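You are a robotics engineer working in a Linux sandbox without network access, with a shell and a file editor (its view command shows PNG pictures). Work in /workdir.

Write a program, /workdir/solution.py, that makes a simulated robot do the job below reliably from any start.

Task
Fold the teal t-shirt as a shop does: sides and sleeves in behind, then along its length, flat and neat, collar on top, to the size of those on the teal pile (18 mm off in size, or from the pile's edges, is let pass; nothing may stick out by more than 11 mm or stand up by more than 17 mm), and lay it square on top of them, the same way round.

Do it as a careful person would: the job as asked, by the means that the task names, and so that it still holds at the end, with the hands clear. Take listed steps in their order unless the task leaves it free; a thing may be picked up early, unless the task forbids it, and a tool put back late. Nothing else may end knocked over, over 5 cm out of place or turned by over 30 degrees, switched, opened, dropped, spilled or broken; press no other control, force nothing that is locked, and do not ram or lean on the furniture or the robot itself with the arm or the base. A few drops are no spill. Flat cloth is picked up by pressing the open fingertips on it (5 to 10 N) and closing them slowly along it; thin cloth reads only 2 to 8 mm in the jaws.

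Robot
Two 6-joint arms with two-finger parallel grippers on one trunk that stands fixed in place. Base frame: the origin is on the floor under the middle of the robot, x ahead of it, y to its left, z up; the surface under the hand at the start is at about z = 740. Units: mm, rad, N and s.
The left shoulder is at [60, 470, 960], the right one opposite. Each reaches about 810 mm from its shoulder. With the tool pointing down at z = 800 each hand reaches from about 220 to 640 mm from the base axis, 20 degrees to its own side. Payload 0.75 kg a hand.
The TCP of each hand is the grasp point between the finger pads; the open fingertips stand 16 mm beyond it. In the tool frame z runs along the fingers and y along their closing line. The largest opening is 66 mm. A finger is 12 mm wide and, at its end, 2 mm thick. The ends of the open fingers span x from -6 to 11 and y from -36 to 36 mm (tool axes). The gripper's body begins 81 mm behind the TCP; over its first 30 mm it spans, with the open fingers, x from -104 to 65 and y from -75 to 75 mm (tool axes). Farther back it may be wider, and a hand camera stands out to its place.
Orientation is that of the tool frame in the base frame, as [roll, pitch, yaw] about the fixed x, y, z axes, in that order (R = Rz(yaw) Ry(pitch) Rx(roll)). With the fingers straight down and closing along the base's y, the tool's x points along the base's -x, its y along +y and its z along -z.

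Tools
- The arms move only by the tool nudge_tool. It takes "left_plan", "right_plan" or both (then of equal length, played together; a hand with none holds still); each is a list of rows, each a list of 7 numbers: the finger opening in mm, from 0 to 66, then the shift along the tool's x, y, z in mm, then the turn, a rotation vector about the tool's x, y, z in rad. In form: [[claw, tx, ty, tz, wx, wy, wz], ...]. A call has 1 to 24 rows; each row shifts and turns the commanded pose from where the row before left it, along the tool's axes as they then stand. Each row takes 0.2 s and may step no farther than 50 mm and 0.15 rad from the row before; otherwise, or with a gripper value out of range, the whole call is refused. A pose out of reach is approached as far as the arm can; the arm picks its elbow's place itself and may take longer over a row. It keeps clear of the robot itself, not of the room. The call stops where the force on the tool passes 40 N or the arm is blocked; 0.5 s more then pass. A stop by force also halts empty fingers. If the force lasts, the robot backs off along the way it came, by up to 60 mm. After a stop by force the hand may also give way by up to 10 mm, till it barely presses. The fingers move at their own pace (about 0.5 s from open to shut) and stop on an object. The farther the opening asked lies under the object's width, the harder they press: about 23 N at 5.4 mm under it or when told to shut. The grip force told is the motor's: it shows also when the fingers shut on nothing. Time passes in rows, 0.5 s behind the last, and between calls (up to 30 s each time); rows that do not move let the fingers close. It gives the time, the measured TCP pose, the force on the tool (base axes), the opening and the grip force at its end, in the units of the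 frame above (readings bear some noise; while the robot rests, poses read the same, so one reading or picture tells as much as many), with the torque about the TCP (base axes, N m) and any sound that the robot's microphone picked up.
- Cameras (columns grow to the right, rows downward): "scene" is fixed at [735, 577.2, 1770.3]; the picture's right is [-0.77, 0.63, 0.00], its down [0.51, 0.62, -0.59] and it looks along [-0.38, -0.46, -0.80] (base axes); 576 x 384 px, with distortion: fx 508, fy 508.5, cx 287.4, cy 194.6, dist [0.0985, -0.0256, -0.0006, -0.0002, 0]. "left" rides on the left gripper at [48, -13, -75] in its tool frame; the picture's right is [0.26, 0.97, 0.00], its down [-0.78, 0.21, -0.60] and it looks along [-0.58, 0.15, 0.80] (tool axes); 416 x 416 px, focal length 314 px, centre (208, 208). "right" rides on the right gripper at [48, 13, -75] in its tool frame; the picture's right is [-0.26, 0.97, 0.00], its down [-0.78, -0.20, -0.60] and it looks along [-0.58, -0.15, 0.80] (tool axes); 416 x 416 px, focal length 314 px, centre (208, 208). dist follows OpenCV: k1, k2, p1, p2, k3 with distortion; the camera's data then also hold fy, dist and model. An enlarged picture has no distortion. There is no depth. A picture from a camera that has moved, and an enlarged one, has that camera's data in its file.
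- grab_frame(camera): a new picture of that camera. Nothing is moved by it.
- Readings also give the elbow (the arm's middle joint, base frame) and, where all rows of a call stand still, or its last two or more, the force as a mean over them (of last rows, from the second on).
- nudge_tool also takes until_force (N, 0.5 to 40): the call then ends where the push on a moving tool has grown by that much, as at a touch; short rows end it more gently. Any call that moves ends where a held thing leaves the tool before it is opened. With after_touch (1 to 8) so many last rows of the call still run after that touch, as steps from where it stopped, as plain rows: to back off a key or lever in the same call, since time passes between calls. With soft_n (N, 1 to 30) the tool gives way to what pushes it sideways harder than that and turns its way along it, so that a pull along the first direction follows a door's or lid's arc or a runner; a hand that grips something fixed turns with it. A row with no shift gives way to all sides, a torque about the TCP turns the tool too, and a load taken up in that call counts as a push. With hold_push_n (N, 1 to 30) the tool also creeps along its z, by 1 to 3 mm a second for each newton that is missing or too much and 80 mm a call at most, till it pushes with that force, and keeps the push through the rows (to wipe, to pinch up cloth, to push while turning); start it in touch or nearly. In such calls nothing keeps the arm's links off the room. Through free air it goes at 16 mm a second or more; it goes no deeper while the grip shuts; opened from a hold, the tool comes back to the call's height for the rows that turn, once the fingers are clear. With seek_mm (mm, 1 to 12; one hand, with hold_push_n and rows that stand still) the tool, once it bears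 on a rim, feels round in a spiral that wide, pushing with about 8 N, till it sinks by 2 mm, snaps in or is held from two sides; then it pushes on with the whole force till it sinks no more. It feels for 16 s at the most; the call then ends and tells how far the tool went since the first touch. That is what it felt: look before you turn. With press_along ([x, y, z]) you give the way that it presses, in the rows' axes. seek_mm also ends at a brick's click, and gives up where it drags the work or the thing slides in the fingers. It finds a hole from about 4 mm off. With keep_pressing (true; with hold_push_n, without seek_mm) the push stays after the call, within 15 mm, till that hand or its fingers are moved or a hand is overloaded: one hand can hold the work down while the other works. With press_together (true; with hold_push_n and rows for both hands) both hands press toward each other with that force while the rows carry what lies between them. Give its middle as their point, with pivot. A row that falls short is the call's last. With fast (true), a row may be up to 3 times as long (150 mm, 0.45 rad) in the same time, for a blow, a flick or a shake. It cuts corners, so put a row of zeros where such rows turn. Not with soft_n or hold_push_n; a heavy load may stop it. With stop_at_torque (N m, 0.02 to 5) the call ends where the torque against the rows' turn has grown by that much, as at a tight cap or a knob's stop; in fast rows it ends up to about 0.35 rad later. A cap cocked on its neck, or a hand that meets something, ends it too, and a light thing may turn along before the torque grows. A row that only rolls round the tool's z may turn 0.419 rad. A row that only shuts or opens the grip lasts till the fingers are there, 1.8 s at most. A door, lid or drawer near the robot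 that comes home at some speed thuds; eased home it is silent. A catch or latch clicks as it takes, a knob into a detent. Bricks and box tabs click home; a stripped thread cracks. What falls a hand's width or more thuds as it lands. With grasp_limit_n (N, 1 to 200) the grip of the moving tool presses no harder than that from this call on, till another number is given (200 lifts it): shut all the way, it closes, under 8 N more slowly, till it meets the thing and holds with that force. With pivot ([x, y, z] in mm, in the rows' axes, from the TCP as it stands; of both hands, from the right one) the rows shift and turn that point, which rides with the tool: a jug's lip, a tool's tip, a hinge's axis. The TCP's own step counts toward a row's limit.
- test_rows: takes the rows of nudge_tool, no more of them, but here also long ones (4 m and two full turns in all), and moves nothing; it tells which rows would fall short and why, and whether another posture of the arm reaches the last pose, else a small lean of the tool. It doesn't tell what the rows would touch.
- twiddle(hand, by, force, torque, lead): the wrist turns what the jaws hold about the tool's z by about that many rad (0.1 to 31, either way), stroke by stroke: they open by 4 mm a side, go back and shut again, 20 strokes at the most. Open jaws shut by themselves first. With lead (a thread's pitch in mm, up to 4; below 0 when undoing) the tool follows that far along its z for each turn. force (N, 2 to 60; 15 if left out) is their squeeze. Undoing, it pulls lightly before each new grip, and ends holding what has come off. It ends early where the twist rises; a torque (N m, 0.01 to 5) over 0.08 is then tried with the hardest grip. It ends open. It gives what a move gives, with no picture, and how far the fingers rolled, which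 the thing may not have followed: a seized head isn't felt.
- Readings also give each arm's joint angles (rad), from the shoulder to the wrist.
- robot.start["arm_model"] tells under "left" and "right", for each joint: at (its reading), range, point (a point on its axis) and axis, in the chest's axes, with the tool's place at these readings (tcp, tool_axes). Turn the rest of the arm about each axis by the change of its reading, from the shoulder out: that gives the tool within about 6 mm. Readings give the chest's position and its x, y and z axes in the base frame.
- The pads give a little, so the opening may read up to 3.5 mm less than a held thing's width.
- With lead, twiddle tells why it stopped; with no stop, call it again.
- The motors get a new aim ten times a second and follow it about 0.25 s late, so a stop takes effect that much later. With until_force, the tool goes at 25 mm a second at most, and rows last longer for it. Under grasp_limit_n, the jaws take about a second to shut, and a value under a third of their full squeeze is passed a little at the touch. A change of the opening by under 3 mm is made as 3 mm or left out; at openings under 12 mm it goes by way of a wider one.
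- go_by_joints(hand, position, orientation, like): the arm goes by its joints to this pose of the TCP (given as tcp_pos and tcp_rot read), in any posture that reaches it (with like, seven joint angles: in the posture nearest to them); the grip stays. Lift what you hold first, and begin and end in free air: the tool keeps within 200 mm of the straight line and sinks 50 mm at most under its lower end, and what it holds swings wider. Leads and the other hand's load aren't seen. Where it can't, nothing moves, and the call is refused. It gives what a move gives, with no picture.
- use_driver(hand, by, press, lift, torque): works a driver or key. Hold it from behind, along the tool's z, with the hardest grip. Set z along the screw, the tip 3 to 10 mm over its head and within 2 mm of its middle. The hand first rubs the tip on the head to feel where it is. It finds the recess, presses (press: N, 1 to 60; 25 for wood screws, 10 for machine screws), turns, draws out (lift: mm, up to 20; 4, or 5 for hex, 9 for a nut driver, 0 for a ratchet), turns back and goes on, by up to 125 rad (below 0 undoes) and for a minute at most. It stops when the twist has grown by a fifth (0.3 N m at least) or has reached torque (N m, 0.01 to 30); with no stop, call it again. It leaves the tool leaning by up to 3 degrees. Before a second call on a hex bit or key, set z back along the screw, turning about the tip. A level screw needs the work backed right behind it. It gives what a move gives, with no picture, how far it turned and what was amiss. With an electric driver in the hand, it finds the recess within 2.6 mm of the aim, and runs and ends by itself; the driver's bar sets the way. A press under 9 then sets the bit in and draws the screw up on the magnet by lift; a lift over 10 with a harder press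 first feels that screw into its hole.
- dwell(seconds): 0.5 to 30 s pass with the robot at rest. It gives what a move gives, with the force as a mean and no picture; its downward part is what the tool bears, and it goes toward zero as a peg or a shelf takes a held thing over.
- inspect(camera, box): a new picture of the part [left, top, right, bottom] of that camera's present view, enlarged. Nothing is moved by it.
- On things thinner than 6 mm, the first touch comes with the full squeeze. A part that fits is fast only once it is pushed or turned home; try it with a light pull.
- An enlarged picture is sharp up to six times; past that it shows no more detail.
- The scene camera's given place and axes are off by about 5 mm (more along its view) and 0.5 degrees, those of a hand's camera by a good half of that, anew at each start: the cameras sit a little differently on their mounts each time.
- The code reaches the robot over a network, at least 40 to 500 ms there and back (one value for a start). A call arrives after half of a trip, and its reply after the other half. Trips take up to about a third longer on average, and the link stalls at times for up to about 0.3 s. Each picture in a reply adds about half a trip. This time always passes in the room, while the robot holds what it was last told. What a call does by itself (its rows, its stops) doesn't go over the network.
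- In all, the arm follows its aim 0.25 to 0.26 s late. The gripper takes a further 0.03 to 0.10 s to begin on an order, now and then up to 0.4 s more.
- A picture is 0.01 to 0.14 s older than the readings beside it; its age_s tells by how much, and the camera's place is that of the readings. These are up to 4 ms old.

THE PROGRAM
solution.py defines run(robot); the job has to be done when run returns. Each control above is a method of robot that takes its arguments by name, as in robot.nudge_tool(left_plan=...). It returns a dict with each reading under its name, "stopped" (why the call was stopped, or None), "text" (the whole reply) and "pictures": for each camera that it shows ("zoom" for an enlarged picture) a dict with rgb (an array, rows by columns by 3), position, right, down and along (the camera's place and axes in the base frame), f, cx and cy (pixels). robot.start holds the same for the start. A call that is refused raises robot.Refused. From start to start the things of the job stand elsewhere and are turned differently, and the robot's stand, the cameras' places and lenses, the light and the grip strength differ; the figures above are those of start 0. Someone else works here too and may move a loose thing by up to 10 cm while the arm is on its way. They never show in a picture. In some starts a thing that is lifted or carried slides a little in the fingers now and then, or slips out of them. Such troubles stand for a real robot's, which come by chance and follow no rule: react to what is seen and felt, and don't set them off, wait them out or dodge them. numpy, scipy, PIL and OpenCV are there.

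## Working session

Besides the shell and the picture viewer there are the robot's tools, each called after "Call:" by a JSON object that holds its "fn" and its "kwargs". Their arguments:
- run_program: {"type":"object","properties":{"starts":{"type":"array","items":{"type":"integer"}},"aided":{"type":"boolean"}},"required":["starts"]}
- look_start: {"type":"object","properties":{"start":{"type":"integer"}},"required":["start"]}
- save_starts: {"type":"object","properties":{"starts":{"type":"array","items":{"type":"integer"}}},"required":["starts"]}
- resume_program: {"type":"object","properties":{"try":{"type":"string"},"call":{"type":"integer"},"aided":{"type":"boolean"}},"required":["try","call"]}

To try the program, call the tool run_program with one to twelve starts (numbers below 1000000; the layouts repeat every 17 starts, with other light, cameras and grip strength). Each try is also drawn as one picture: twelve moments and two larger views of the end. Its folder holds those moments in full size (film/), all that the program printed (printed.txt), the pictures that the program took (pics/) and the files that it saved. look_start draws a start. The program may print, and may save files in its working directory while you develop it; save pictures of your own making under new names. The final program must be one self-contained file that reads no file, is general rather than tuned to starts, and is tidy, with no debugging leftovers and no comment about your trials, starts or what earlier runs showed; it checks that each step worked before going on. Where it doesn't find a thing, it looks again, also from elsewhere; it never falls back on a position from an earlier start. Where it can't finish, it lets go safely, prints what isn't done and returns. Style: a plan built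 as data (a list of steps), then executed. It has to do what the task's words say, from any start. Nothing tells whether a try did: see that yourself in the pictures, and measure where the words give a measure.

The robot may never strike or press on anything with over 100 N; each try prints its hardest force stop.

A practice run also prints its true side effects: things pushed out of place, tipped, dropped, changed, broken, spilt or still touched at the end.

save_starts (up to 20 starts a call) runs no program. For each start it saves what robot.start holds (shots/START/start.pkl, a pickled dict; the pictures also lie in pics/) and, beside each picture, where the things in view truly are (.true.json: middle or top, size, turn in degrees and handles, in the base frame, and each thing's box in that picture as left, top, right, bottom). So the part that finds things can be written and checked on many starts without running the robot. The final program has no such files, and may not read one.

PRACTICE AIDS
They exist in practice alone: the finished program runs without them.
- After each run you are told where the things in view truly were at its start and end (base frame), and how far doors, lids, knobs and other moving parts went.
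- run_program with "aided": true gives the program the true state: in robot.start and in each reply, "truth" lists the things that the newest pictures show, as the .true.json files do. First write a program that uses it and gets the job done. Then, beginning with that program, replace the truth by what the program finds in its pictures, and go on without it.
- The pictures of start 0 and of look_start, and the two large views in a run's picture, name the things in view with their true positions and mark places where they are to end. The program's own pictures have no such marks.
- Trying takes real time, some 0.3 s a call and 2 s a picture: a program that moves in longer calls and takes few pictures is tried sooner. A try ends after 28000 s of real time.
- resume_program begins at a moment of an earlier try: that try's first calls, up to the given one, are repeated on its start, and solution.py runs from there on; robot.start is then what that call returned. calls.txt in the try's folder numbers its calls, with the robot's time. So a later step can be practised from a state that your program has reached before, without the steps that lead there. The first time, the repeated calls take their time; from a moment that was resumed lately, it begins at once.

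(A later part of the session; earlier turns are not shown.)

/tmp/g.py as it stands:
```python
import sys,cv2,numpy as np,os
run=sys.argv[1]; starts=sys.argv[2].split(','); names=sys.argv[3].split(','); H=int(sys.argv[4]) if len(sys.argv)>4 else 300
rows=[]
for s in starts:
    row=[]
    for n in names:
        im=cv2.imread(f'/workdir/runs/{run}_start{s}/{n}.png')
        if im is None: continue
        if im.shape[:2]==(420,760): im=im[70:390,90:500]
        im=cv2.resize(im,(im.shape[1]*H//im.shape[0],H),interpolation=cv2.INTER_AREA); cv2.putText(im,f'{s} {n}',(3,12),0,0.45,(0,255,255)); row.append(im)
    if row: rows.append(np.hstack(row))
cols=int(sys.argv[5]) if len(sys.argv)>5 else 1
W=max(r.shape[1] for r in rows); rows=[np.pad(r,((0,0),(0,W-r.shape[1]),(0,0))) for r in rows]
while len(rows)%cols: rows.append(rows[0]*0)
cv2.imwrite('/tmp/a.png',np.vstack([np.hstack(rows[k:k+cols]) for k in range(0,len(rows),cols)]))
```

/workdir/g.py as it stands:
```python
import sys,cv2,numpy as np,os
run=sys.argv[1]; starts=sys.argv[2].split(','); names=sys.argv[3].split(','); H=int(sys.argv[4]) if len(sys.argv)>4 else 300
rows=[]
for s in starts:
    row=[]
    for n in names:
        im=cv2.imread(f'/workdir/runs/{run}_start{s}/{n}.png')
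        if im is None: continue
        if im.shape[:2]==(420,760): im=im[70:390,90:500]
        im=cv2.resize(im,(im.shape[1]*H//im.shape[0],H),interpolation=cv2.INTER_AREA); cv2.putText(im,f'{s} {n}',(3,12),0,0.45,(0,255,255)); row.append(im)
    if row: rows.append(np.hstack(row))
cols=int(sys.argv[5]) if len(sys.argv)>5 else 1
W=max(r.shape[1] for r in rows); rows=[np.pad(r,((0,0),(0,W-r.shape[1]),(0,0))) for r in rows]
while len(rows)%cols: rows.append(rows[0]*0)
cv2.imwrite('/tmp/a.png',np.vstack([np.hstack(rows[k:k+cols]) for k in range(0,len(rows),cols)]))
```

Call:
{"fn": "run_program", "kwargs": {"starts": [0,1,2,4,5,6,7,9,11,13,15,16], "aided": true}}

```text
start 0: the program ran to its end; ended at 261 s after 119 calls; force stops 1, the hardest at 43 N; side effects: merch tee is still touched; picture: runs/012_start0/film.png
truly, at the start (base frame, mm): teal t-shirt middle [481.0, 137.0, 766.0], its own corners (two of the hem, then the upper outer ends) [[422.0, 136.0, 746.0], [464.0, 170.0, 742.0], [478.0, 102.0, 741.0], [534.0, 273.0, 747.0]], the middle of its top edge [533.0, 158.0, 742.0], 20% lying open; blue card box right side middle [433.0, 361.0, 741.0], turned to 0.0 degrees (shut 90.0, open 0.0); blue card box right front ear middle [331.0, 361.0, 741.0], turned to -0.0 degrees (shut 90.0, open 0.0); blue card box right back ear middle [532.0, 361.0, 741.0], turned to 0.0 degrees (shut 90.0, open 0.0); blue card box middle [433.0, 480.0, 741.0], turned -90.0 degrees; blue card box front wall middle [334.0, 480.0, 741.0], turned to -0.0 degrees (shut 90.0, open 0.0); blue card box wall top middle [308.0, 480.0, 741.0], turned to -0.0 degrees (shut 90.0, open 0.0); blue card box inner wall middle [283.0, 480.0, 741.0], turned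 to 0.0 degrees (shut 90.0, open 0.0); blue card box back wall middle [532.0, 480.0, 741.0], turned to -0.0 degrees (shut 90.0, open 0.0); blue card box right lid wing middle [629.0, 371.0, 741.0], turned to 0.0 degrees (shut 90.0, open 0.0); blue card box left side middle [433.0, 599.0, 741.0], turned to 0.0 degrees (shut 90.0, open 0.0); blue card box lid middle [626.0, 480.0, 741.0], turned to 0.0 degrees (shut 90.0, open 0.0); blue card box left front ear middle [331.0, 599.0, 741.0], turned to -0.0 degrees (shut 90.0, open 0.0); blue card box left back ear middle [532.0, 599.0, 741.0], turned to 0.0 degrees (shut 90.0, open 0.0)
truly, at the end (base frame, mm): teal t-shirt middle [485.0, -32.0, 747.0], its own corners (two of the hem, then the upper outer ends) [[221.0, -65.0, 742.0], [263.0, 118.0, 744.0], [640.0, 129.0, 741.0], [575.0, -195.0, 741.0]], the middle of its top edge [696.0, -73.0, 742.0], 72% lying open; blue card box right front ear middle [331.0, 361.0, 741.0], turned to -0.0 degrees (shut 90.0, open 0.0); blue card box right side middle [433.0, 361.0, 741.0], turned to 0.0 degrees (shut 90.0, open 0.0); blue card box right back ear middle [532.0, 361.0, 741.0], turned to 0.0 degrees (shut 90.0, open 0.0); blue card box wall top middle [308.0, 480.0, 741.0], turned to 0.0 degrees (shut 90.0, open 0.0); blue card box inner wall middle [283.0, 480.0, 741.0], turned to 0.0 degrees (shut 90.0, open 0.0); blue card box front wall middle [334.0, 480.0, 741.0], turned to -0.0 degrees (shut 90.0, open 0.0); blue card box middle [433.0, 480.0, 741.0], turned -90.0 degrees
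truly, parts that move: blue card box right side turns from 90 (shut) to 0 (open) degrees: 0 at the start, 0 to 0 on the way, 0 at the end; blue card box right front ear turns from 90 (shut) to 0 (open) degrees: -0 at the start, -0 to -0 on the way, -0 at the end; blue card box right back ear turns from 90 (shut) to 0 (open) degrees: 0 at the start, 0 to 0 on the way, 0 at the end; blue card box front wall turns from 90 (shut) to 0 (open) degrees: -0 at the start, -0 to -0 on the way, -0 at the end; blue card box wall top turns from 90 (shut) to 0 (open) degrees: -0 at the start, -0 to -0 on the way, 0 at the end; blue card box inner wall turns from 90 (shut) to 0 (open) degrees: 0 at the start, 0 to 0 on the way, 0 at the end; blue card box back wall turns from 90 (shut) to 0 (open) degrees: -0 at the start, -0 to -0 on the way, -0 at the end; blue card box right lid wing turns from 90 (shut) to 0 (open) degrees: 0 at the start, 0 to 0 on the way, 0 at the end
{'y0': 0, 'sleeves': 450, 'hem': 268, 'hw': 36.0, 'rh': 2, 'W': 205, 'two': True, 'kind': ('bis', 'fin'), 'where': (14, 40), 'opt': 1}
trouble stopped in row 2 (right hand): the force on the tool passed its limit at 43 N (the readings are from after the stop) (hand on the other arm); the commanded pose is now the measured one

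start 1: the program crashed; ended at 333 s after 136 calls; force stops 0; side effects: merch tee is still touched; picture: runs/012_start1/film.png
truly, at the start (base frame, mm): teal t-shirt middle [368.0, -62.0, 766.0], its own corners (two of the hem, then the upper outer ends) [[322.0, -101.0, 746.0], [333.0, -48.0, 742.0], [387.0, -91.0, 741.0], [323.0, 77.0, 747.0]], the middle of its top edge [395.0, -14.0, 742.0], 20% lying open; blue card box right front ear middle [232.0, 261.0, 741.0], turned to -0.0 degrees (shut 90.0, open 0.0); blue card box right side middle [333.0, 261.0, 741.0], turned to 0.0 degrees (shut 90.0, open 0.0); blue card box right back ear middle [432.0, 261.0, 741.0], turned to 0.0 degrees (shut 90.0, open 0.0); blue card box front wall middle [234.0, 380.0, 741.0], turned to -0.0 degrees (shut 90.0, open 0.0); folded teal t-shirt middle [460.0, -521.0, 771.0], turned -58.0 degrees; blue card box wall top middle [208.0, 380.0, 741.0], turned to -0.0 degrees (shut 90.0, open 0.0); blue card box middle [333.0, 380.0, 741.0], turned -90.0 degrees; blue card box inner wall middle [183.0, 380.0, 741.0], turned to 0.0 degrees (shut 90.0, open 0.0); folded teal t-shirt middle [466.0, -512.0, 750.0], turned -61.0 degrees; blue card box right lid wing middle [529.0, 271.0, 741.0], turned to 0.0 degrees (shut 90.0, open 0.0)
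truly, at the end (base frame, mm): teal t-shirt middle [476.0, -28.0, 747.0], its own corners (two of the hem, then the upper outer ends) [[244.0, -108.0, 742.0], [270.0, 68.0, 762.0], [635.0, 141.0, 743.0], [589.0, -184.0, 754.0]], the middle of its top edge [680.0, -76.0, 742.0], 72% lying open; blue card box right front ear middle [232.0, 261.0, 741.0], turned to -0.0 degrees (shut 90.0, open 0.0); blue card box right side middle [333.0, 261.0, 741.0], turned to 0.0 degrees (shut 90.0, open 0.0); blue card box right back ear middle [432.0, 261.0, 741.0], turned to 0.0 degrees (shut 90.0, open 0.0); blue card box front wall middle [234.0, 380.0, 741.0], turned to -0.0 degrees (shut 90.0, open 0.0); blue card box right lid wing middle [529.0, 271.0, 741.0], turned to 0.0 degrees (shut 90.0, open 0.0); blue card box middle [333.0, 380.0, 741.0], turned -90.0 degrees; blue card box back wall middle [433.0, 380.0, 741.0], turned to -0.0 degrees (shut 90.0, open 0.0); blue card box lid middle [527.0, 380.0, 741.0], turned to 0.0 degrees (shut 90.0, open 0.0); folded teal t-shirt middle [466.0, -512.0, 750.0], turned -61.0 degrees
truly, parts that move: blue card box right front ear turns from 90 (shut) to 0 (open) degrees: -0 at the start, -0 to -0 on the way, -0 at the end; blue card box right side turns from 90 (shut) to 0 (open) degrees: 0 at the start, 0 to 0 on the way, 0 at the end; blue card box right back ear turns from 90 (shut) to 0 (open) degrees: 0 at the start, 0 to 0 on the way, 0 at the end; blue card box front wall turns from 90 (shut) to 0 (open) degrees: -0 at the start, -0 to -0 on the way, -0 at the end; blue card box wall top turns from 90 (shut) to 0 (open) degrees: -0 at the start, -0 to -0 on the way, 0 at the end; blue card box inner wall turns from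 90 (shut) to 0 (open) degrees: 0 at the start, 0 to 0 on the way, 0 at the end; blue card box right lid wing turns from 90 (shut) to 0 (open) degrees: 0 at the start, 0 to 0 on the way, 0 at the end; blue card box back wall turns from 90 (shut) to 0 (open) degrees: -0 at the start, -0 to -0 on the way, -0 at the end
{'y0': 0, 'sleeves': 430, 'hem': 255, 'hw': 36.0, 'rh': 2, 'W': 205, 'two': False, 'kind': ('side', 'fin'), 'where': (14, 40), 'opt': 1}
Traceback (most recent call last):
  File "solution.py", line 662, in run
    finish(a,robot,V,*fold(a,robot,V,c))
    ~~~~~~^^^^^^^^^^^^^^^^^^^^^^^^^^^^^^
  File "solution.py", line 642, in finish
    p=grab(a,k,O+u*(e+d*24)+v*(mid+s*78),v,36.,fixed=d*u,yaw_near=-s*1.57); jobs[k]=(p+d*u*span,0.42*span,np.array([0,-s*0.3]))
  File "solution.py", line 538, in grab
    a.pinch(hand,q,width,slide=slide)
    ~~~~~~~^^^^^^^^^^^^^^^^^^^^^^^^^^
  File "solution.py", line 440, in pinch
    self.play({hand: track}, hold_push_n=push, press_along=[float(v) for v in axes(goal).T @ -UP])
    ~~~~~~~~~^^^^^^^^^^^^^^^^^^^^^^^^^^^^^^^^^^^^^^^^^^^^^^^^^^^^^^^^^^^^^^^^^^^^^^^^^^^^^^^^^^^^^
  File "solution.py", line 403, in play
    self.reading = self.robot.nudge_tool(**plans, **options)
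                   ~~~~~~~~~~~~~~~~~~~~~^^^^^^^^^^^^^^^^^^^^
Refused: row 1 steps farther than a row can; nothing moved

start 2: the program crashed; ended at 104 s after 49 calls; force stops 0; side effects: merch tee is still touched; picture: runs/012_start2/film.png
truly, at the start (base frame, mm): teal t-shirt middle [354.0, 35.0, 766.0], its own corners (two of the hem, then the upper outer ends) [[295.0, 24.0, 746.0], [331.0, 65.0, 742.0], [357.0, 0.0, 741.0], [383.0, 178.0, 747.0]], the middle of its top edge [401.0, 64.0, 742.0], 20% lying open; blue card box right back ear middle [432.0, 361.0, 741.0], turned to 0.0 degrees (shut 90.0, open 0.0); blue card box right side middle [333.0, 361.0, 741.0], turned to 0.0 degrees (shut 90.0, open 0.0); blue card box back wall middle [433.0, 480.0, 741.0], turned to -0.0 degrees (shut 90.0, open 0.0); blue card box right lid wing middle [529.0, 371.0, 741.0], turned to 0.0 degrees (shut 90.0, open 0.0); blue card box middle [333.0, 480.0, 741.0], turned -90.0 degrees; blue card box lid middle [527.0, 480.0, 741.0], turned to 0.0 degrees (shut 90.0, open 0.0); blue card box right front ear middle [232.0, 361.0, 741.0], turned to -0.0 degrees (shut 90.0, open 0.0); blue card box left back ear middle [432.0, 599.0, 741.0], turned to 0.0 degrees (shut 90.0, open 0.0); blue card box lid flap middle [616.0, 480.0, 741.0], turned to 0.0 degrees (shut 90.0, open 0.0); blue card box left lid wing middle [529.0, 589.0, 741.0], turned to 0.0 degrees (shut 90.0, open 0.0); blue card box left side middle [333.0, 599.0, 741.0], turned to 0.0 degrees (shut 90.0, open 0.0); blue card box inner wall middle [183.0, 480.0, 741.0], turned to 0.0 degrees (shut 90.0, open 0.0); cased cassette middle [450.0, 671.0, 775.0], turned 0.0 degrees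; box leaflet middle [747.0, 480.0, 873.0], turned -90.0 degrees
truly, at the end (base frame, mm): teal t-shirt middle [620.0, 54.0, 770.0], its own corners (two of the hem, then the upper outer ends) [[655.0, 128.0, 821.0], [571.0, -139.0, 745.0], [622.0, 110.0, 766.0], [528.0, 186.0, 741.0]], the middle of its top edge [579.0, 128.0, 793.0], 25% lying open; blue card box right lid wing middle [529.0, 371.0, 741.0], turned to 0.0 degrees (shut 90.0, open 0.0); blue card box right back ear middle [432.0, 361.0, 741.0], turned to 0.0 degrees (shut 90.0, open 0.0); blue card box right side middle [333.0, 361.0, 741.0], turned to 0.0 degrees (shut 90.0, open 0.0)
truly, parts that move: blue card box right back ear turns from 90 (shut) to 0 (open) degrees: 0 at the start, 0 to 0 on the way, 0 at the end; blue card box right side turns from 90 (shut) to 0 (open) degrees: 0 at the start, 0 to 0 on the way, 0 at the end; blue card box back wall turns from 90 (shut) to 0 (open) degrees: -0 at the start, -0 to -0 on the way, -0 at the end; blue card box right lid wing turns from 90 (shut) to 0 (open) degrees: 0 at the start, 0 to 0 on the way, 0 at the end; blue card box lid turns from 90 (shut) to 0 (open) degrees: 0 at the start, 0 to 0 on the way, 0 at the end; blue card box right front ear turns from 90 (shut) to 0 (open) degrees: -0 at the start, -0 to -0 on the way, -0 at the end; blue card box left back ear turns from 90 (shut) to 0 (open) degrees: 0 at the start, 0 to 0 on the way, 0 at the end; blue card box lid flap turns from 90 (shut) to 0 (open) degrees: 0 at the start, 0 to 0 on the way, 0 at the end
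{'y0': 0, 'sleeves': 450, 'hem': 280, 'hw': 36.0, 'rh': 8, 'W': 205, 'two': True, 'kind': ('fin', 'bis'), 'where': (14, 40), 'opt': 2}
Traceback (most recent call last):
  File "solution.py", line 661, in run
    views,c=spread(a,robot,V)
            ~~~~~~^^^^^^^^^^^
  File "solution.py", line 582, in spread
    v=a.view('right'); c=corners(robot); tip,out=tip_of(shirt_in([v],np.array([450,20])),way(np.pi-0.2)); draw([v],'m3.png',pts=c+[tip],box=BX)
                                                        ~~~~~~~~^^^^^^^^^^^^^^^^^^^^^^^^
  File "solution.py", line 543, in shirt_in
    m=Map(views); return min(m.pieces(),key=lambda p:np.linalg.norm(MAP[p]-near,axis=1).min())
                         ~~~^^^^^^^^^^^^^^^^^^^^^^^^^^^^^^^^^^^^^^^^^^^^^^^^^^^^^^^^^^^^^^^^^^
ValueError: min() iterable argument is empty

start 4: the program ran to its end; ended at 315 s after 136 calls; force stops 0; side effects: merch tee is still touched; picture: runs/012_start4/film.png
truly, at the start (base frame, mm): teal t-shirt middle [352.0, -45.0, 766.0], its own corners (two of the hem, then the upper outer ends) [[296.0, -65.0, 746.0], [325.0, -20.0, 742.0], [360.0, -79.0, 741.0], [358.0, 101.0, 747.0]], the middle of its top edge [394.0, -9.0, 742.0], 21% lying open; blue card box right back ear middle [432.0, 261.0, 741.0], turned to 0.0 degrees (shut 90.0, open 0.0); blue card box right side middle [333.0, 261.0, 741.0], turned to 0.0 degrees (shut 90.0, open 0.0); blue card box right lid wing middle [529.0, 271.0, 741.0], turned to 0.0 degrees (shut 90.0, open 0.0); blue card box back wall middle [432.0, 380.0, 741.0], turned to -0.0 degrees (shut 90.0, open 0.0); blue card box middle [333.0, 380.0, 741.0], turned -90.0 degrees; blue card box lid middle [526.0, 380.0, 741.0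], turned to 0.0 degrees (shut 90.0, open 0.0); blue card box lid flap middle [616.0, 380.0, 741.0], turned to 0.0 degrees (shut 90.0, open 0.0); box leaflet middle [747.0, 380.0, 873.0], turned -90.0 degrees
truly, at the end (base frame, mm): teal t-shirt middle [323.0, -18.0, 755.0], its own corners (two of the hem, then the upper outer ends) [[244.0, -84.0, 745.0], [279.0, 59.0, 756.0], [299.0, 81.0, 765.0], [340.0, -125.0, 774.0]], the middle of its top edge [267.0, 9.0, 800.0], 33% lying open; blue card box right side middle [333.0, 261.0, 741.0], turned to 0.0 degrees (shut 90.0, open 0.0); blue card box right back ear middle [432.0, 261.0, 741.0], turned to 0.0 degrees (shut 90.0, open 0.0); blue card box middle [333.0, 380.0, 741.0], turned -90.0 degrees; blue card box right lid wing middle [529.0, 271.0, 741.0], turned to 0.0 degrees (shut 90.0, open 0.0); blue card box back wall middle [432.0, 380.0, 741.0], turned to -0.0 degrees (shut 90.0, open 0.0); blue card box lid middle [526.0, 380.0, 741.0], turned to 0.0 degrees (shut 90.0, open 0.0)
truly, parts that move: blue card box right back ear turns from 90 (shut) to 0 (open) degrees: 0 at the start, 0 to 0 on the way, 0 at the end; blue card box right side turns from 90 (shut) to 0 (open) degrees: 0 at the start, 0 to 0 on the way, 0 at the end; blue card box right lid wing turns from 90 (shut) to 0 (open) degrees: 0 at the start, 0 to 0 on the way, 0 at the end; blue card box back wall turns from 90 (shut) to 0 (open) degrees: -0 at the start, -0 to -0 on the way, -0 at the end; blue card box lid turns from 90 (shut) to 0 (open) degrees: 0 at the start, 0 to 0 on the way, 0 at the end; blue card box lid flap turns from 90 (shut) to 0 (open) degrees: 0 at the start, 0 to 0 on the way, 0 at the end; blue card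 box right front ear turns from 90 (shut) to 0 (open) degrees: -0 at the start, -0 to -0 on the way, -0 at the end; blue card box front wall turns from 90 (shut) to 0 (open) degrees: -0 at the start, -0 to -0 on the way, -0 at the end
{'y0': 0, 'sleeves': 430, 'hem': 268, 'hw': 36.0, 'rh': 8, 'W': 190, 'two': False, 'kind': ('bis', 'side'), 'where': (14, 40), 'opt': 2}
trouble stopped in row 4 (right hand): the arm was blocked (arm near the robot's body); the commanded pose is now the measured one

start 5: the program ran to its end; ended at 249 s after 121 calls; force stops 0; side effects: merch tee is still touched; picture: runs/012_start5/film.png
truly, at the start (base frame, mm): teal t-shirt middle [439.0, -117.0, 766.0], its own corners (two of the hem, then the upper outer ends) [[381.0, -133.0, 746.0], [413.0, -90.0, 742.0], [444.0, -152.0, 741.0], [457.0, 28.0, 747.0]], the middle of its top edge [484.0, -85.0, 742.0], 20% lying open; blue card box right side middle [383.0, 211.0, 741.0], turned to 0.0 degrees (shut 90.0, open 0.0); blue card box right front ear middle [281.0, 211.0, 741.0], turned to -0.0 degrees (shut 90.0, open 0.0); blue card box right back ear middle [482.0, 211.0, 741.0], turned to 0.0 degrees (shut 90.0, open 0.0); blue card box middle [383.0, 330.0, 741.0], turned -90.0 degrees; blue card box front wall middle [284.0, 330.0, 741.0], turned to -0.0 degrees (shut 90.0, open 0.0); blue card box wall top middle [258.0, 330.0, 741.0], turned to -0.0 degrees (shut 90.0, open 0.0); blue card box inner wall middle [233.0, 330.0, 741.0], turned to 0.0 degrees (shut 90.0, open 0.0); blue card box right lid wing middle [579.0, 221.0, 741.0], turned to 0.0 degrees (shut 90.0, open 0.0); blue card box back wall middle [482.0, 330.0, 741.0],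 turned to -0.0 degrees (shut 90.0, open 0.0)
truly, at the end (base frame, mm): teal t-shirt middle [478.0, -9.0, 749.0], its own corners (two of the hem, then the upper outer ends) [[222.0, -83.0, 752.0], [249.0, 94.0, 742.0], [606.0, 106.0, 741.0], [575.0, -144.0, 741.0]], the middle of its top edge [665.0, -5.0, 743.0], 60% lying open; blue card box right front ear middle [281.0, 211.0, 741.0], turned to -0.0 degrees (shut 90.0, open 0.0); blue card box right side middle [383.0, 211.0, 741.0], turned to 0.0 degrees (shut 90.0, open 0.0); blue card box right back ear middle [482.0, 211.0, 741.0], turned to 0.0 degrees (shut 90.0, open 0.0); blue card box front wall middle [284.0, 330.0, 741.0], turned to -0.0 degrees (shut 90.0, open 0.0); blue card box wall top middle [258.0, 330.0, 741.0], turned to 0.0 degrees (shut 90.0, open 0.0); blue card box inner wall middle [233.0, 330.0, 741.0], turned to 0.0 degrees (shut 90.0, open 0.0); blue card box middle [383.0, 330.0, 741.0], turned -90.0 degrees; blue card box back wall middle [482.0, 330.0, 741.0], turned to -0.0 degrees (shut 90.0, open 0.0); blue card box right lid wing middle [579.0, 221.0, 741.0], turned to 0.0 degrees (shut 90.0, open 0.0); blue card box left front ear middle [281.0, 449.0, 741.0], turned to -0.0 degrees (shut 90.0, open 0.0); blue card box left side middle [383.0, 449.0, 741.0], turned to -0.0 degrees (shut 90.0, open 0.0); blue card box lid middle [576.0, 330.0, 741.0], turned to 0.0 degrees (shut 90.0, open 0.0); blue card box left back ear middle [482.0, 449.0, 741.0], turned to 0.0 degrees (shut 90.0, open 0.0)
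truly, parts that move: blue card box right side turns from 90 (shut) to 0 (open) degrees: 0 at the start, 0 to 0 on the way, 0 at the end; blue card box right front ear turns from 90 (shut) to 0 (open) degrees: -0 at the start, -0 to -0 on the way, -0 at the end; blue card box right back ear turns from 90 (shut) to 0 (open) degrees: 0 at the start, 0 to 0 on the way, 0 at the end; blue card box front wall turns from 90 (shut) to 0 (open) degrees: -0 at the start, -0 to -0 on the way, -0 at the end; blue card box wall top turns from 90 (shut) to 0 (open) degrees: -0 at the start, -0 to -0 on the way, 0 at the end; blue card box inner wall turns from 90 (shut) to 0 (open) degrees: 0 at the start, 0 to 0 on the way, 0 at the end; blue card box right lid wing turns from 90 (shut) to 0 (open) degrees: 0 at the start, 0 to 0 on the way, 0 at the end; blue card box back wall turns from 90 (shut) to 0 (open) degrees: -0 at the start, -0 to -0 on the way, -0 at the end
{'y0': 0, 'sleeves': 450, 'hem': 255, 'hw': 36.0, 'rh': 2, 'W': 190, 'two': True, 'kind': ('bis', 'fin'), 'where': (14, 40), 'opt': 1}
trouble a hand fell short of its aim

start 6: the program ran to its end; ended at 293 s after 136 calls; force stops 1, the hardest at 64 N; side effects: merch tee is still touched; picture: runs/012_start6/film.png
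truly, at the start (base frame, mm): teal t-shirt middle [393.0, -25.0, 766.0], its own corners (two of the hem, then the upper outer ends) [[346.0, -60.0, 746.0], [360.0, -8.0, 742.0], [411.0, -55.0, 741.0], [357.0, 117.0, 747.0]], the middle of its top edge [423.0, 22.0, 742.0], 20% lying open; blue card box right front ear middle [282.0, 211.0, 741.0], turned to -0.0 degrees (shut 90.0, open 0.0); blue card box right side middle [383.0, 211.0, 741.0], turned to 0.0 degrees (shut 90.0, open 0.0); blue card box right back ear middle [482.0, 211.0, 741.0], turned to 0.0 degrees (shut 90.0, open 0.0); blue card box front wall middle [284.0, 330.0, 741.0], turned to -0.0 degrees (shut 90.0, open 0.0); blue card box wall top middle [258.0, 330.0, 741.0], turned to -0.0 degrees (shut 90.0, open 0.0); blue card box inner wall middle [233.0, 330.0, 741.0], turned to 0.0 degrees (shut 90.0, open 0.0); blue card box middle [383.0, 330.0, 741.0], turned -90.0 degrees; blue card box back wall middle [483.0, 330.0, 741.0], turned to -0.0 degrees (shut 90.0, open 0.0)
truly, at the end (base frame, mm): teal t-shirt middle [470.0, 7.0, 749.0], its own corners (two of the hem, then the upper outer ends) [[265.0, -41.0, 757.0], [239.0, 113.0, 747.0], [586.0, 142.0, 743.0], [556.0, -135.0, 745.0]], the middle of its top edge [686.0, -8.0, 742.0], 66% lying open; blue card box right front ear middle [282.0, 211.0, 741.0], turned to -0.0 degrees (shut 90.0, open 0.0); blue card box right side middle [383.0, 211.0, 741.0], turned to -0.0 degrees (shut 90.0, open 0.0); blue card box front wall middle [284.0, 330.0, 741.0], turned to -0.0 degrees (shut 90.0, open 0.0); blue card box right back ear middle [482.0, 211.0, 741.0], turned to 0.0 degrees (shut 90.0, open 0.0); blue card box inner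 wall middle [233.0, 330.0, 741.0], turned to 0.0 degrees (shut 90.0, open 0.0); blue card box middle [383.0, 330.0, 741.0], turned -90.0 degrees; blue card box back wall middle [483.0, 330.0, 741.0], turned to -0.0 degrees (shut 90.0, open 0.0); blue card box right lid wing middle [579.0, 221.0, 741.0], turned to 0.0 degrees (shut 90.0, open 0.0); blue card box lid middle [577.0, 330.0, 741.0], turned to 0.0 degrees (shut 90.0, open 0.0)
truly, parts that move: blue card box right front ear turns from 90 (shut) to 0 (open) degrees: -0 at the start, -0 to -0 on the way, -0 at the end; blue card box right side turns from 90 (shut) to 0 (open) degrees: 0 at the start, 0 to 0 on the way, -0 at the end; blue card box right back ear turns from 90 (shut) to 0 (open) degrees: 0 at the start, 0 to 0 on the way, 0 at the end; blue card box front wall turns from 90 (shut) to 0 (open) degrees: -0 at the start, -0 to -0 on the way, -0 at the end; blue card box wall top turns from 90 (shut) to 0 (open) degrees: -0 at the start, -0 to -0 on the way, 0 at the end; blue card box inner wall turns from 90 (shut) to 0 (open) degrees: 0 at the start, 0 to 0 on the way, 0 at the end; blue card box back wall turns from 90 (shut) to 0 (open) degrees: -0 at the start, -0 to -0 on the way, -0 at the end; blue card box left side turns from 90 (shut) to 0 (open) degrees: 0 at the start, 0 to 0 on the way, 0 at the end
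{'y0': 0, 'sleeves': 430, 'hem': 280, 'hw': 36.0, 'rh': 2, 'W': 190, 'two': False, 'kind': ('side', 'fin'), 'where': (14, 40), 'opt': 1}
trouble stopped in row 3 (left hand): the force on the tool passed its limit at 64 N (the readings are from after the stop) (hand on the other arm); the commanded pose is now the measured one

start 7: the program ran to its end; ended at 316 s after 149 calls; force stops 0; side effects: none; picture: runs/012_start7/film.png
truly, at the start (base frame, mm): teal t-shirt middle [523.0, 88.0, 766.0], its own corners (two of the hem, then the upper outer ends) [[463.0, 86.0, 746.0], [504.0, 120.0, 742.0], [520.0, 53.0, 741.0], [573.0, 225.0, 747.0]], the middle of its top edge [574.0, 110.0, 742.0], 20% lying open; blue card box right front ear middle [332.0, 411.0, 741.0], turned to -0.0 degrees (shut 90.0, open 0.0); blue card box right side middle [433.0, 411.0, 741.0], turned to 0.0 degrees (shut 90.0, open 0.0); blue card box right back ear middle [532.0, 411.0, 741.0], turned to 0.0 degrees (shut 90.0, open 0.0); folded teal t-shirt middle [401.0, -412.0, 771.0], turned -104.0 degrees; blue card box front wall middle [334.0, 530.0, 741.0], turned to -0.0 degrees (shut 90.0, open 0.0); blue card box wall top middle [308.0, 530.0, 741.0], turned to -0.0 degrees (shut 90.0, open 0.0); blue card box inner wall middle [283.0, 530.0, 741.0], turned to 0.0 degrees (shut 90.0, open 0.0); folded teal t-shirt middle [411.0, -414.0, 750.0], turned -107.0 degrees; blue card box middle [433.0, 530.0, 741.0], turned -90.0 degrees
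truly, at the end (base frame, mm): teal t-shirt middle [491.0, -358.0, 778.0], its own corners (two of the hem, then the upper outer ends) [[349.0, -422.0, 796.0], [555.0, -457.0, 783.0], [480.0, -191.0, 748.0], [543.0, -376.0, 753.0]], the middle of its top edge [640.0, -284.0, 742.0], 38% lying open; folded teal t-shirt middle [401.0, -412.0, 771.0], turned -104.0 degrees; blue card box right front ear middle [332.0, 411.0, 741.0], turned to -0.0 degrees (shut 90.0, open 0.0); folded teal t-shirt middle [411.0, -414.0, 750.0], turned -107.0 degrees; blue card box right side middle [433.0, 411.0, 741.0], turned to 0.0 degrees (shut 90.0, open 0.0); blue card box right back ear middle [532.0, 411.0, 741.0], turned to 0.0 degrees (shut 90.0, open 0.0)
truly, parts that move: blue card box right front ear turns from 90 (shut) to 0 (open) degrees: -0 at the start, -0 to -0 on the way, -0 at the end; blue card box right side turns from 90 (shut) to 0 (open) degrees: 0 at the start, 0 to 0 on the way, 0 at the end; blue card box right back ear turns from 90 (shut) to 0 (open) degrees: 0 at the start, 0 to 0 on the way, 0 at the end; blue card box front wall turns from 90 (shut) to 0 (open) degrees: -0 at the start, -0 to -0 on the way, -0 at the end; blue card box wall top turns from 90 (shut) to 0 (open) degrees: -0 at the start, -0 to -0 on the way, -0 at the end; blue card box inner wall turns from 90 (shut) to 0 (open) degrees: 0 at the start, 0 to 0 on the way, 0 at the end; blue card box back wall turns from 90 (shut) to 0 (open) degrees: -0 at the start, -0 to -0 on the way, -0 at the end; blue card box right lid wing turns from 90 (shut) to 0 (open) degrees: 0 at the start, 0 to 0 on the way, 0 at the end
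{'y0': 20, 'sleeves': 450, 'hem': 268, 'hw': 44.0, 'rh': 8, 'W': 205, 'two': True, 'kind': ('fin', 'bis'), 'where': (40, 14), 'opt': 1}

start 9: the program crashed; ended at 313 s after 138 calls; force stops 0; side effects: merch tee is still touched; picture: runs/012_start9/film.png
truly, at the start (base frame, mm): teal t-shirt middle [423.0, 118.0, 766.0], its own corners (two of the hem, then the upper outer ends) [[365.0, 104.0, 746.0], [399.0, 146.0, 742.0], [428.0, 83.0, 741.0], [446.0, 262.0, 747.0]], the middle of its top edge [469.0, 149.0, 742.0], 20% lying open; blue card box right front ear middle [331.0, 361.0, 741.0], turned to -0.0 degrees (shut 90.0, open 0.0); blue card box right side middle [433.0, 361.0, 741.0], turned to 0.0 degrees (shut 90.0, open 0.0); blue card box right back ear middle [532.0, 361.0, 741.0], turned to 0.0 degrees (shut 90.0, open 0.0); blue card box front wall middle [334.0, 480.0, 741.0], turned to -0.0 degrees (shut 90.0, open 0.0); blue card box wall top middle [308.0, 480.0, 741.0], turned to -0.0 degrees (shut 90.0, open 0.0); blue card box middle [433.0, 480.0, 741.0], turned -90.0 degrees; blue card box inner wall middle [283.0, 480.0, 741.0], turned to 0.0 degrees (shut 90.0, open 0.0); blue card box right lid wing middle [629.0, 371.0, 741.0], turned to 0.0 degrees (shut 90.0, open 0.0); blue card box back wall middle [532.0, 480.0, 741.0], turned to -0.0 degrees (shut 90.0, open 0.0)
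truly, at the end (base frame, mm): teal t-shirt middle [480.0, 14.0, 747.0], its own corners (two of the hem, then the upper outer ends) [[248.0, -133.0, 742.0], [266.0, 107.0, 742.0], [579.0, 179.0, 741.0], [573.0, -109.0, 741.0]], the middle of its top edge [690.0, 21.0, 742.0], 77% lying open; blue card box right front ear middle [331.0, 361.0, 741.0], turned to -0.0 degrees (shut 90.0, open 0.0); blue card box right side middle [433.0, 361.0, 741.0], turned to 0.0 degrees (shut 90.0, open 0.0); blue card box right back ear middle [532.0, 361.0, 741.0], turned to 0.0 degrees (shut 90.0, open 0.0); blue card box middle [433.0, 480.0, 741.0], turned -90.0 degrees
truly, parts that move: blue card box right front ear turns from 90 (shut) to 0 (open) degrees: -0 at the start, -0 to -0 on the way, -0 at the end; blue card box right side turns from 90 (shut) to 0 (open) degrees: 0 at the start, 0 to 0 on the way, 0 at the end; blue card box right back ear turns from 90 (shut) to 0 (open) degrees: 0 at the start, 0 to 0 on the way, 0 at the end; blue card box front wall turns from 90 (shut) to 0 (open) degrees: -0 at the start, -0 to -0 on the way, -0 at the end; blue card box wall top turns from 90 (shut) to 0 (open) degrees: -0 at the start, -0 to -0 on the way, 0 at the end; blue card box inner wall turns from 90 (shut) to 0 (open) degrees: 0 at the start, 0 to 0 on the way, 0 at the end; blue card box right lid wing turns from 90 (shut) to 0 (open) degrees: 0 at the start, 0 to 0 on the way, 0 at the end; blue card box back wall turns from 90 (shut) to 0 (open) degrees: -0 at the start, -0 to -0 on the way, -0 at the end
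{'y0': 0, 'sleeves': 430, 'hem': 255, 'hw': 44.0, 'rh': 8, 'W': 205, 'two': False, 'kind': ('bis', 'side'), 'where': (40, 14), 'opt': 1}
Traceback (most recent call last):
  File "solution.py", line 662, in run
    finish(a,robot,V,*fold(a,robot,V,c))
    ~~~~~~^^^^^^^^^^^^^^^^^^^^^^^^^^^^^^
  File "solution.py", line 642, in finish
    p=grab(a,k,O+u*(e+d*24)+v*(mid+s*78),v,36.,fixed=d*u,yaw_near=-s*1.57); jobs[k]=(p+d*u*span,0.42*span,np.array([0,-s*0.3]))
  File "solution.py", line 538, in grab
    a.pinch(hand,q,width,slide=slide)
    ~~~~~~~^^^^^^^^^^^^^^^^^^^^^^^^^^
  File "solution.py", line 440, in pinch
    self.play({hand: track}, hold_push_n=push, press_along=[float(v) for v in axes(goal).T @ -UP])
    ~~~~~~~~~^^^^^^^^^^^^^^^^^^^^^^^^^^^^^^^^^^^^^^^^^^^^^^^^^^^^^^^^^^^^^^^^^^^^^^^^^^^^^^^^^^^^^
  File "solution.py", line 403, in play
    self.reading = self.robot.nudge_tool(**plans, **options)
                   ~~~~~~~~~~~~~~~~~~~~~^^^^^^^^^^^^^^^^^^^^
Refused: row 1 steps farther than a row can; nothing moved

start 11: the program ran to its end; ended at 298 s after 143 calls; force stops 0; side effects: none; picture: runs/012_start11/film.png
truly, at the start (base frame, mm): teal t-shirt middle [432.0, 64.0, 766.0], its own corners (two of the hem, then the upper outer ends) [[372.0, 61.0, 746.0], [413.0, 96.0, 742.0], [429.0, 29.0, 741.0], [481.0, 201.0, 747.0]], the middle of its top edge [482.0, 86.0, 742.0], 20% lying open; blue card box right front ear middle [332.0, 361.0, 741.0], turned to -0.0 degrees (shut 90.0, open 0.0); blue card box right side middle [433.0, 361.0, 741.0], turned to 0.0 degrees (shut 90.0, open 0.0); blue card box right back ear middle [532.0, 361.0, 741.0], turned to 0.0 degrees (shut 90.0, open 0.0)
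truly, at the end (base frame, mm): teal t-shirt middle [489.0, -396.0, 797.0], its own corners (two of the hem, then the upper outer ends) [[592.0, -365.0, 789.0], [532.0, -473.0, 800.0], [504.0, -458.0, 782.0], [591.0, -324.0, 758.0]], the middle of its top edge [569.0, -442.0, 742.0], 27% lying open; blue card box right front ear middle [332.0, 361.0, 741.0], turned to -0.0 degrees (shut 90.0, open 0.0); folded teal t-shirt middle [449.0, -387.0, 771.0], turned -114.0 degrees; blue card box right side middle [433.0, 361.0, 741.0], turned to 0.0 degrees (shut 90.0, open 0.0); folded teal t-shirt middle [459.0, -383.0, 750.0], turned -116.0 degrees; blue card box right back ear middle [532.0, 361.0, 741.0], turned to 0.0 degrees (shut 90.0, open 0.0); blue card box front wall middle [334.0, 480.0, 741.0], turned to -0.0 degrees (shut 90.0, open 0.0); blue card box wall top middle [308.0, 480.0, 741.0], turned to 0.0 degrees (shut 90.0, open 0.0); blue card box middle [433.0, 480.0, 741.0], turned -90.0 degrees; blue card box inner wall middle [283.0, 480.0, 741.0], turned to 0.0 degrees (shut 90.0, open 0.0); blue card box back wall middle [533.0, 480.0, 741.0], turned to -0.0 degrees (shut 90.0, open 0.0)
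truly, parts that move: blue card box right front ear turns from 90 (shut) to 0 (open) degrees: -0 at the start, -0 to -0 on the way, -0 at the end; blue card box right side turns from 90 (shut) to 0 (open) degrees: 0 at the start, 0 to 0 on the way, 0 at the end; blue card box right back ear turns from 90 (shut) to 0 (open) degrees: 0 at the start, 0 to 0 on the way, 0 at the end; blue card box front wall turns from 90 (shut) to 0 (open) degrees: -0 at the start, -0 to -0 on the way, -0 at the end; blue card box inner wall turns from 90 (shut) to 0 (open) degrees: 0 at the start, 0 to 0 on the way, 0 at the end; blue card box back wall turns from 90 (shut) to 0 (open) degrees: -0 at the start, -0 to -0 on the way, -0 at the end; blue card box right lid wing turns from 90 (shut) to 0 (open) degrees: 0 at the start, 0 to 0 on the way, 0 at the end; blue card box left front ear turns from 90 (shut) to 0 (open) degrees: -0 at the start, -0 to -0 on the way, -0 at the end
{'y0': 0, 'sleeves': 450, 'hem': 280, 'hw': 44.0, 'rh': 2, 'W': 205, 'two': True, 'kind': ('bis', 'fin'), 'where': (40, 14), 'opt': 2}

start 13: the program ran to its end; ended at 309 s after 162 calls; force stops 0; side effects: none; picture: runs/012_start13/film.png
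truly, at the start (base frame, mm): teal t-shirt middle [475.0, 42.0, 766.0], its own corners (two of the hem, then the upper outer ends) [[434.0, -2.0, 746.0], [439.0, 52.0, 742.0], [497.0, 15.0, 741.0], [414.0, 174.0, 747.0]], the middle of its top edge [495.0, 93.0, 742.0], 20% lying open; blue card box right front ear middle [282.0, 311.0, 741.0], turned to -0.0 degrees (shut 90.0, open 0.0); blue card box right side middle [383.0, 311.0, 741.0], turned to 0.0 degrees (shut 90.0, open 0.0); blue card box right back ear middle [482.0, 311.0, 741.0], turned to 0.0 degrees (shut 90.0, open 0.0); blue card box front wall middle [284.0, 430.0, 741.0], turned to -0.0 degrees (shut 90.0, open 0.0); blue card box middle [383.0, 430.0, 741.0], turned -90.0 degrees; blue card box wall top middle [258.0, 430.0, 741.0], turned to -0.0 degrees (shut 90.0, open 0.0); blue card box inner wall middle [233.0, 430.0, 741.0], turned to 0.0 degrees (shut 90.0, open 0.0); blue card box right lid wing middle [579.0, 321.0, 741.0], turned to 0.0 degrees (shut 90.0, open 0.0); blue card box back wall middle [483.0, 430.0, 741.0], turned to -0.0 degrees (shut 90.0, open 0.0)
truly, at the end (base frame, mm): teal t-shirt middle [479.0, -582.0, 803.0], its own corners (two of the hem, then the upper outer ends) [[541.0, -619.0, 805.0], [505.0, -580.0, 783.0], [491.0, -656.0, 782.0], [516.0, -506.0, 786.0]], the middle of its top edge [511.0, -647.0, 833.0], 21% lying open; folded teal t-shirt middle [456.0, -570.0, 771.0], turned -110.0 degrees; blue card box right side middle [383.0, 311.0, 741.0], turned to 0.0 degrees (shut 90.0, open 0.0); blue card box right front ear middle [282.0, 311.0, 741.0], turned to -0.0 degrees (shut 90.0, open 0.0); folded teal t-shirt middle [466.0, -568.0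, 750.0], turned -112.0 degrees; blue card box right back ear middle [482.0, 311.0, 741.0], turned to 0.0 degrees (shut 90.0, open 0.0); blue card box middle [383.0, 430.0, 741.0], turned -90.0 degrees; blue card box front wall middle [284.0, 430.0, 741.0], turned to -0.0 degrees (shut 90.0, open 0.0); blue card box wall top middle [258.0, 430.0, 741.0], turned to 0.0 degrees (shut 90.0, open 0.0); blue card box back wall middle [483.0, 430.0, 741.0], turned to -0.0 degrees (shut 90.0, open 0.0); blue card box inner wall middle [233.0, 430.0, 741.0], turned to 0.0 degrees (shut 90.0, open 0.0); blue card box right lid wing middle [579.0, 321.0, 741.0], turned to 0.0 degrees (shut 90.0, open 0.0); blue card box lid middle [577.0, 430.0, 741.0], turned to 0.0 degrees (shut 90.0, open 0.0)
truly, parts that move: blue card box right front ear turns from 90 (shut) to 0 (open) degrees: -0 at the start, -0 to -0 on the way, -0 at the end; blue card box right side turns from 90 (shut) to 0 (open) degrees: 0 at the start, 0 to 0 on the way, 0 at the end; blue card box right back ear turns from 90 (shut) to 0 (open) degrees: 0 at the start, 0 to 0 on the way, 0 at the end; blue card box front wall turns from 90 (shut) to 0 (open) degrees: -0 at the start, -0 to -0 on the way, -0 at the end; blue card box wall top turns from 90 (shut) to 0 (open) degrees: -0 at the start, -0 to -0 on the way, 0 at the end; blue card box inner wall turns from 90 (shut) to 0 (open) degrees: 0 at the start, 0 to 0 on the way, 0 at the end; blue card box right lid wing turns from 90 (shut) to 0 (open) degrees: 0 at the start, 0 to 0 on the way, 0 at the end; blue card box back wall turns from 90 (shut) to 0 (open) degrees: -0 at the start, -0 to -0 on the way, -0 at the end
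{'y0': 0, 'sleeves': 430, 'hem': 268, 'hw': 44.0, 'rh': 2, 'W': 190, 'two': False, 'kind': ('side', 'fin'), 'where': (40, 14), 'opt': 2}

start 15: the program ran to its end; ended at 323 s after 150 calls; force stops 0; side effects: none; picture: runs/012_start15/film.png
truly, at the start (base frame, mm): teal t-shirt middle [490.0, -160.0, 766.0], its own corners (two of the hem, then the upper outer ends) [[438.0, -190.0, 746.0], [458.0, -140.0, 742.0], [504.0, -192.0, 741.0], [470.0, -16.0, 747.0]], the middle of its top edge [525.0, -117.0, 742.0], 21% lying open; blue card box right front ear middle [332.0, 161.0, 741.0], turned to -0.0 degrees (shut 90.0, open 0.0); blue card box right side middle [433.0, 161.0, 741.0], turned to 0.0 degrees (shut 90.0, open 0.0); blue card box right back ear middle [532.0, 161.0, 741.0], turned to 0.0 degrees (shut 90.0, open 0.0); blue card box front wall middle [334.0, 280.0, 741.0], turned to -0.0 degrees (shut 90.0, open 0.0); blue card box wall top middle [308.0, 280.0, 741.0], turned to -0.0 degrees (shut 90.0, open 0.0); blue card box inner wall middle [283.0, 280.0, 741.0], turned to 0.0 degrees (shut 90.0, open 0.0); blue card box middle [433.0, 280.0, 741.0], turned -90.0 degrees; blue card box back wall middle [533.0, 280.0, 741.0], turned to -0.0 degrees (shut 90.0, open 0.0); blue card box right lid wing middle [629.0, 171.0, 741.0], turned to 0.0 degrees (shut 90.0, open 0.0)
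truly, at the end (base frame, mm): teal t-shirt middle [597.0, -649.0, 784.0], its own corners (two of the hem, then the upper outer ends) [[475.0, -706.0, 791.0], [655.0, -764.0, 763.0], [546.0, -504.0, 751.0], [587.0, -635.0, 783.0]], the middle of its top edge [742.0, -607.0, 742.0], 34% lying open; folded teal t-shirt middle [526.0, -698.0, 771.0], turned -112.0 degrees; blue card box front wall middle [332.0, 283.0, 742.0], turned to 0.0 degrees (shut 90.0, open 0.0); blue card box wall top middle [306.0, 283.0, 742.0], turned to -0.0 degrees (shut 90.0, open 0.0); blue card box inner wall middle [280.0, 284.0, 742.0], turned to -0.0 degrees (shut 90.0, open 0.0); blue card box middle [431.0, 282.0, 742.0], turned -91.0 degrees; folded teal t-shirt middle [536.0, -695.0, 750.0], turned -114.0 degrees; blue card box right front ear middle [328.0, 164.0, 742.0], turned to 0.1 degrees (shut 90.0, open 0.0); blue card box left side middle [432.0, 401.0, 742.0], turned to 0.0 degrees (shut 90.0, open 0.0); blue card box right side middle [430.0, 163.0, 742.0], turned to -0.0 degrees (shut 90.0, open 0.0); blue card box back wall middle [530.0, 281.0, 742.0], turned to -0.1 degrees (shut 90.0, open 0.0); blue card box left back ear middle [531.0, 400.0, 742.0], turned to -0.0 degrees (shut 90.0, open 0.0); blue card box right back ear middle [528.0, 162.0, 742.0], turned to -0.1 degrees (shut 90.0, open 0.0)
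truly, parts that move: blue card box right front ear turns from 90 (shut) to 0 (open) degrees: -0 at the start, -0 to 0.1 on the way, 0.1 at the end; blue card box right side turns from 90 (shut) to 0 (open) degrees: 0 at the start, -0.1 to 0 on the way, -0 at the end; blue card box right back ear turns from 90 (shut) to 0 (open) degrees: 0 at the start, -0.1 to 0 on the way, -0.1 at the end; blue card box front wall turns from 90 (shut) to 0 (open) degrees: -0 at the start, -0 to 0.1 on the way, 0 at the end; blue card box wall top turns from 90 (shut) to 0 (open) degrees: -0 at the start, -0 to -0 on the way, -0 at the end; blue card box inner wall turns from 90 (shut) to 0 (open) degrees: 0 at the start, 0 to 0 on the way, -0 at the end; blue card box back wall turns from 90 (shut) to 0 (open) degrees: -0 at the start, -0.2 to -0 on the way, -0.1 at the end; blue card box right lid wing turns from 90 (shut) to 0 (open) degrees: 0 at the start, 0 to 0 on the way, -0 at the end
{'y0': 0, 'sleeves': 450, 'hem': 255, 'hw': 44.0, 'rh': 8, 'W': 190, 'two': True, 'kind': ('fin', 'bis'), 'where': (40, 14), 'opt': 1}

start 16: the program ran to its end; ended at 361 s after 165 calls; force stops 0; side effects: none; picture: runs/012_start16/film.png
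truly, at the start (base frame, mm): teal t-shirt middle [544.0, 92.0, 766.0], its own corners (two of the hem, then the upper outer ends) [[484.0, 89.0, 746.0], [525.0, 124.0, 742.0], [542.0, 57.0, 741.0], [592.0, 230.0, 747.0]], the middle of its top edge [594.0, 114.0, 742.0], 20% lying open; blue card box right front ear middle [332.0, 361.0, 741.0], turned to -0.0 degrees (shut 90.0, open 0.0); blue card box right side middle [433.0, 361.0, 741.0], turned to 0.0 degrees (shut 90.0, open 0.0); blue card box right back ear middle [532.0, 361.0, 741.0], turned to 0.0 degrees (shut 90.0, open 0.0); blue card box front wall middle [334.0, 480.0, 741.0], turned to -0.0 degrees (shut 90.0, open 0.0); blue card box wall top middle [308.0, 480.0, 741.0], turned to -0.0 degrees (shut 90.0, open 0.0); blue card box inner wall middle [283.0, 480.0, 741.0], turned to 0.0 degrees (shut 90.0, open 0.0); blue card box middle [433.0, 480.0, 741.0], turned -90.0 degrees
truly, at the end (base frame, mm): teal t-shirt middle [557.0, -423.0, 777.0], its own corners (two of the hem, then the upper outer ends) [[435.0, -588.0, 802.0], [649.0, -498.0, 782.0], [510.0, -262.0, 741.0], [637.0, -489.0, 741.0]], the middle of its top edge [687.0, -321.0, 742.0], 42% lying open; folded teal t-shirt middle [494.0, -508.0, 771.0], turned -59.0 degrees; blue card box right front ear middle [332.0, 361.0, 741.0], turned to -0.0 degrees (shut 90.0, open 0.0); blue card box right side middle [433.0, 361.0, 741.0], turned to 0.0 degrees (shut 90.0, open 0.0); folded teal t-shirt middle [500.0, -499.0, 750.0], turned -62.0 degrees; blue card box front wall middle [334.0, 480.0, 741.0], turned to -0.0 degrees (shut 90.0, open 0.0); blue card box wall top middle [308.0, 480.0, 741.0], turned to 0.0 degrees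 (shut 90.0, open 0.0); blue card box right back ear middle [532.0, 361.0, 741.0], turned to 0.0 degrees (shut 90.0, open 0.0); blue card box inner wall middle [283.0, 480.0, 741.0], turned to 0.0 degrees (shut 90.0, open 0.0); blue card box middle [433.0, 480.0, 741.0], turned -90.0 degrees
truly, parts that move: blue card box right front ear turns from 90 (shut) to 0 (open) degrees: -0 at the start, -0 to -0 on the way, -0 at the end; blue card box right side turns from 90 (shut) to 0 (open) degrees: 0 at the start, 0 to 0 on the way, 0 at the end; blue card box right back ear turns from 90 (shut) to 0 (open) degrees: 0 at the start, 0 to 0 on the way, 0 at the end; blue card box front wall turns from 90 (shut) to 0 (open) degrees: -0 at the start, -0 to -0 on the way, -0 at the end; blue card box wall top turns from 90 (shut) to 0 (open) degrees: -0 at the start, -0 to -0 on the way, 0 at the end; blue card box inner wall turns from 90 (shut) to 0 (open) degrees: 0 at the start, 0 to 0 on the way, 0 at the end; blue card box back wall turns from 90 (shut) to 0 (open) degrees: -0 at the start, -0 to -0 on the way, -0 at the end; blue card box right lid wing turns from 90 (shut) to 0 (open) degrees: 0 at the start, 0 to 0 on the way, 0 at the end
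{'y0': 0, 'sleeves': 430, 'hem': 280, 'hw': 44.0, 'rh': 8, 'W': 190, 'two': False, 'kind': ('bis', 'side'), 'where': (40, 14), 'opt': 1}
```

```bash
cd /workdir; ls runs | tail -12 | tr '\n' ' '; python3 g.py 012 0,1,2,4,5,6 m1,m2,m3,m4,m5 270
```

```text
012_start0 012_start1 012_start11 012_start13 012_start15 012_start16 012_start2 012_start4 012_start5 012_start6 012_start7 012_start9 [ WARN:0@0.109] global loadsave.cpp:275 findDecoder imread_('/workdir/runs/012_start2/m3.png'): can't open/read file: check file path/integrity
[ WARN:0@0.109] global loadsave.cpp:275 findDecoder imread_('/workdir/runs/012_start2/m4.png'): can't open/read file: check file path/integrity
[ WARN:0@0.109] global loadsave.cpp:275 findDecoder imread_('/workdir/runs/012_start2/m5.png'): can't open/read file: check file path/integrity
```

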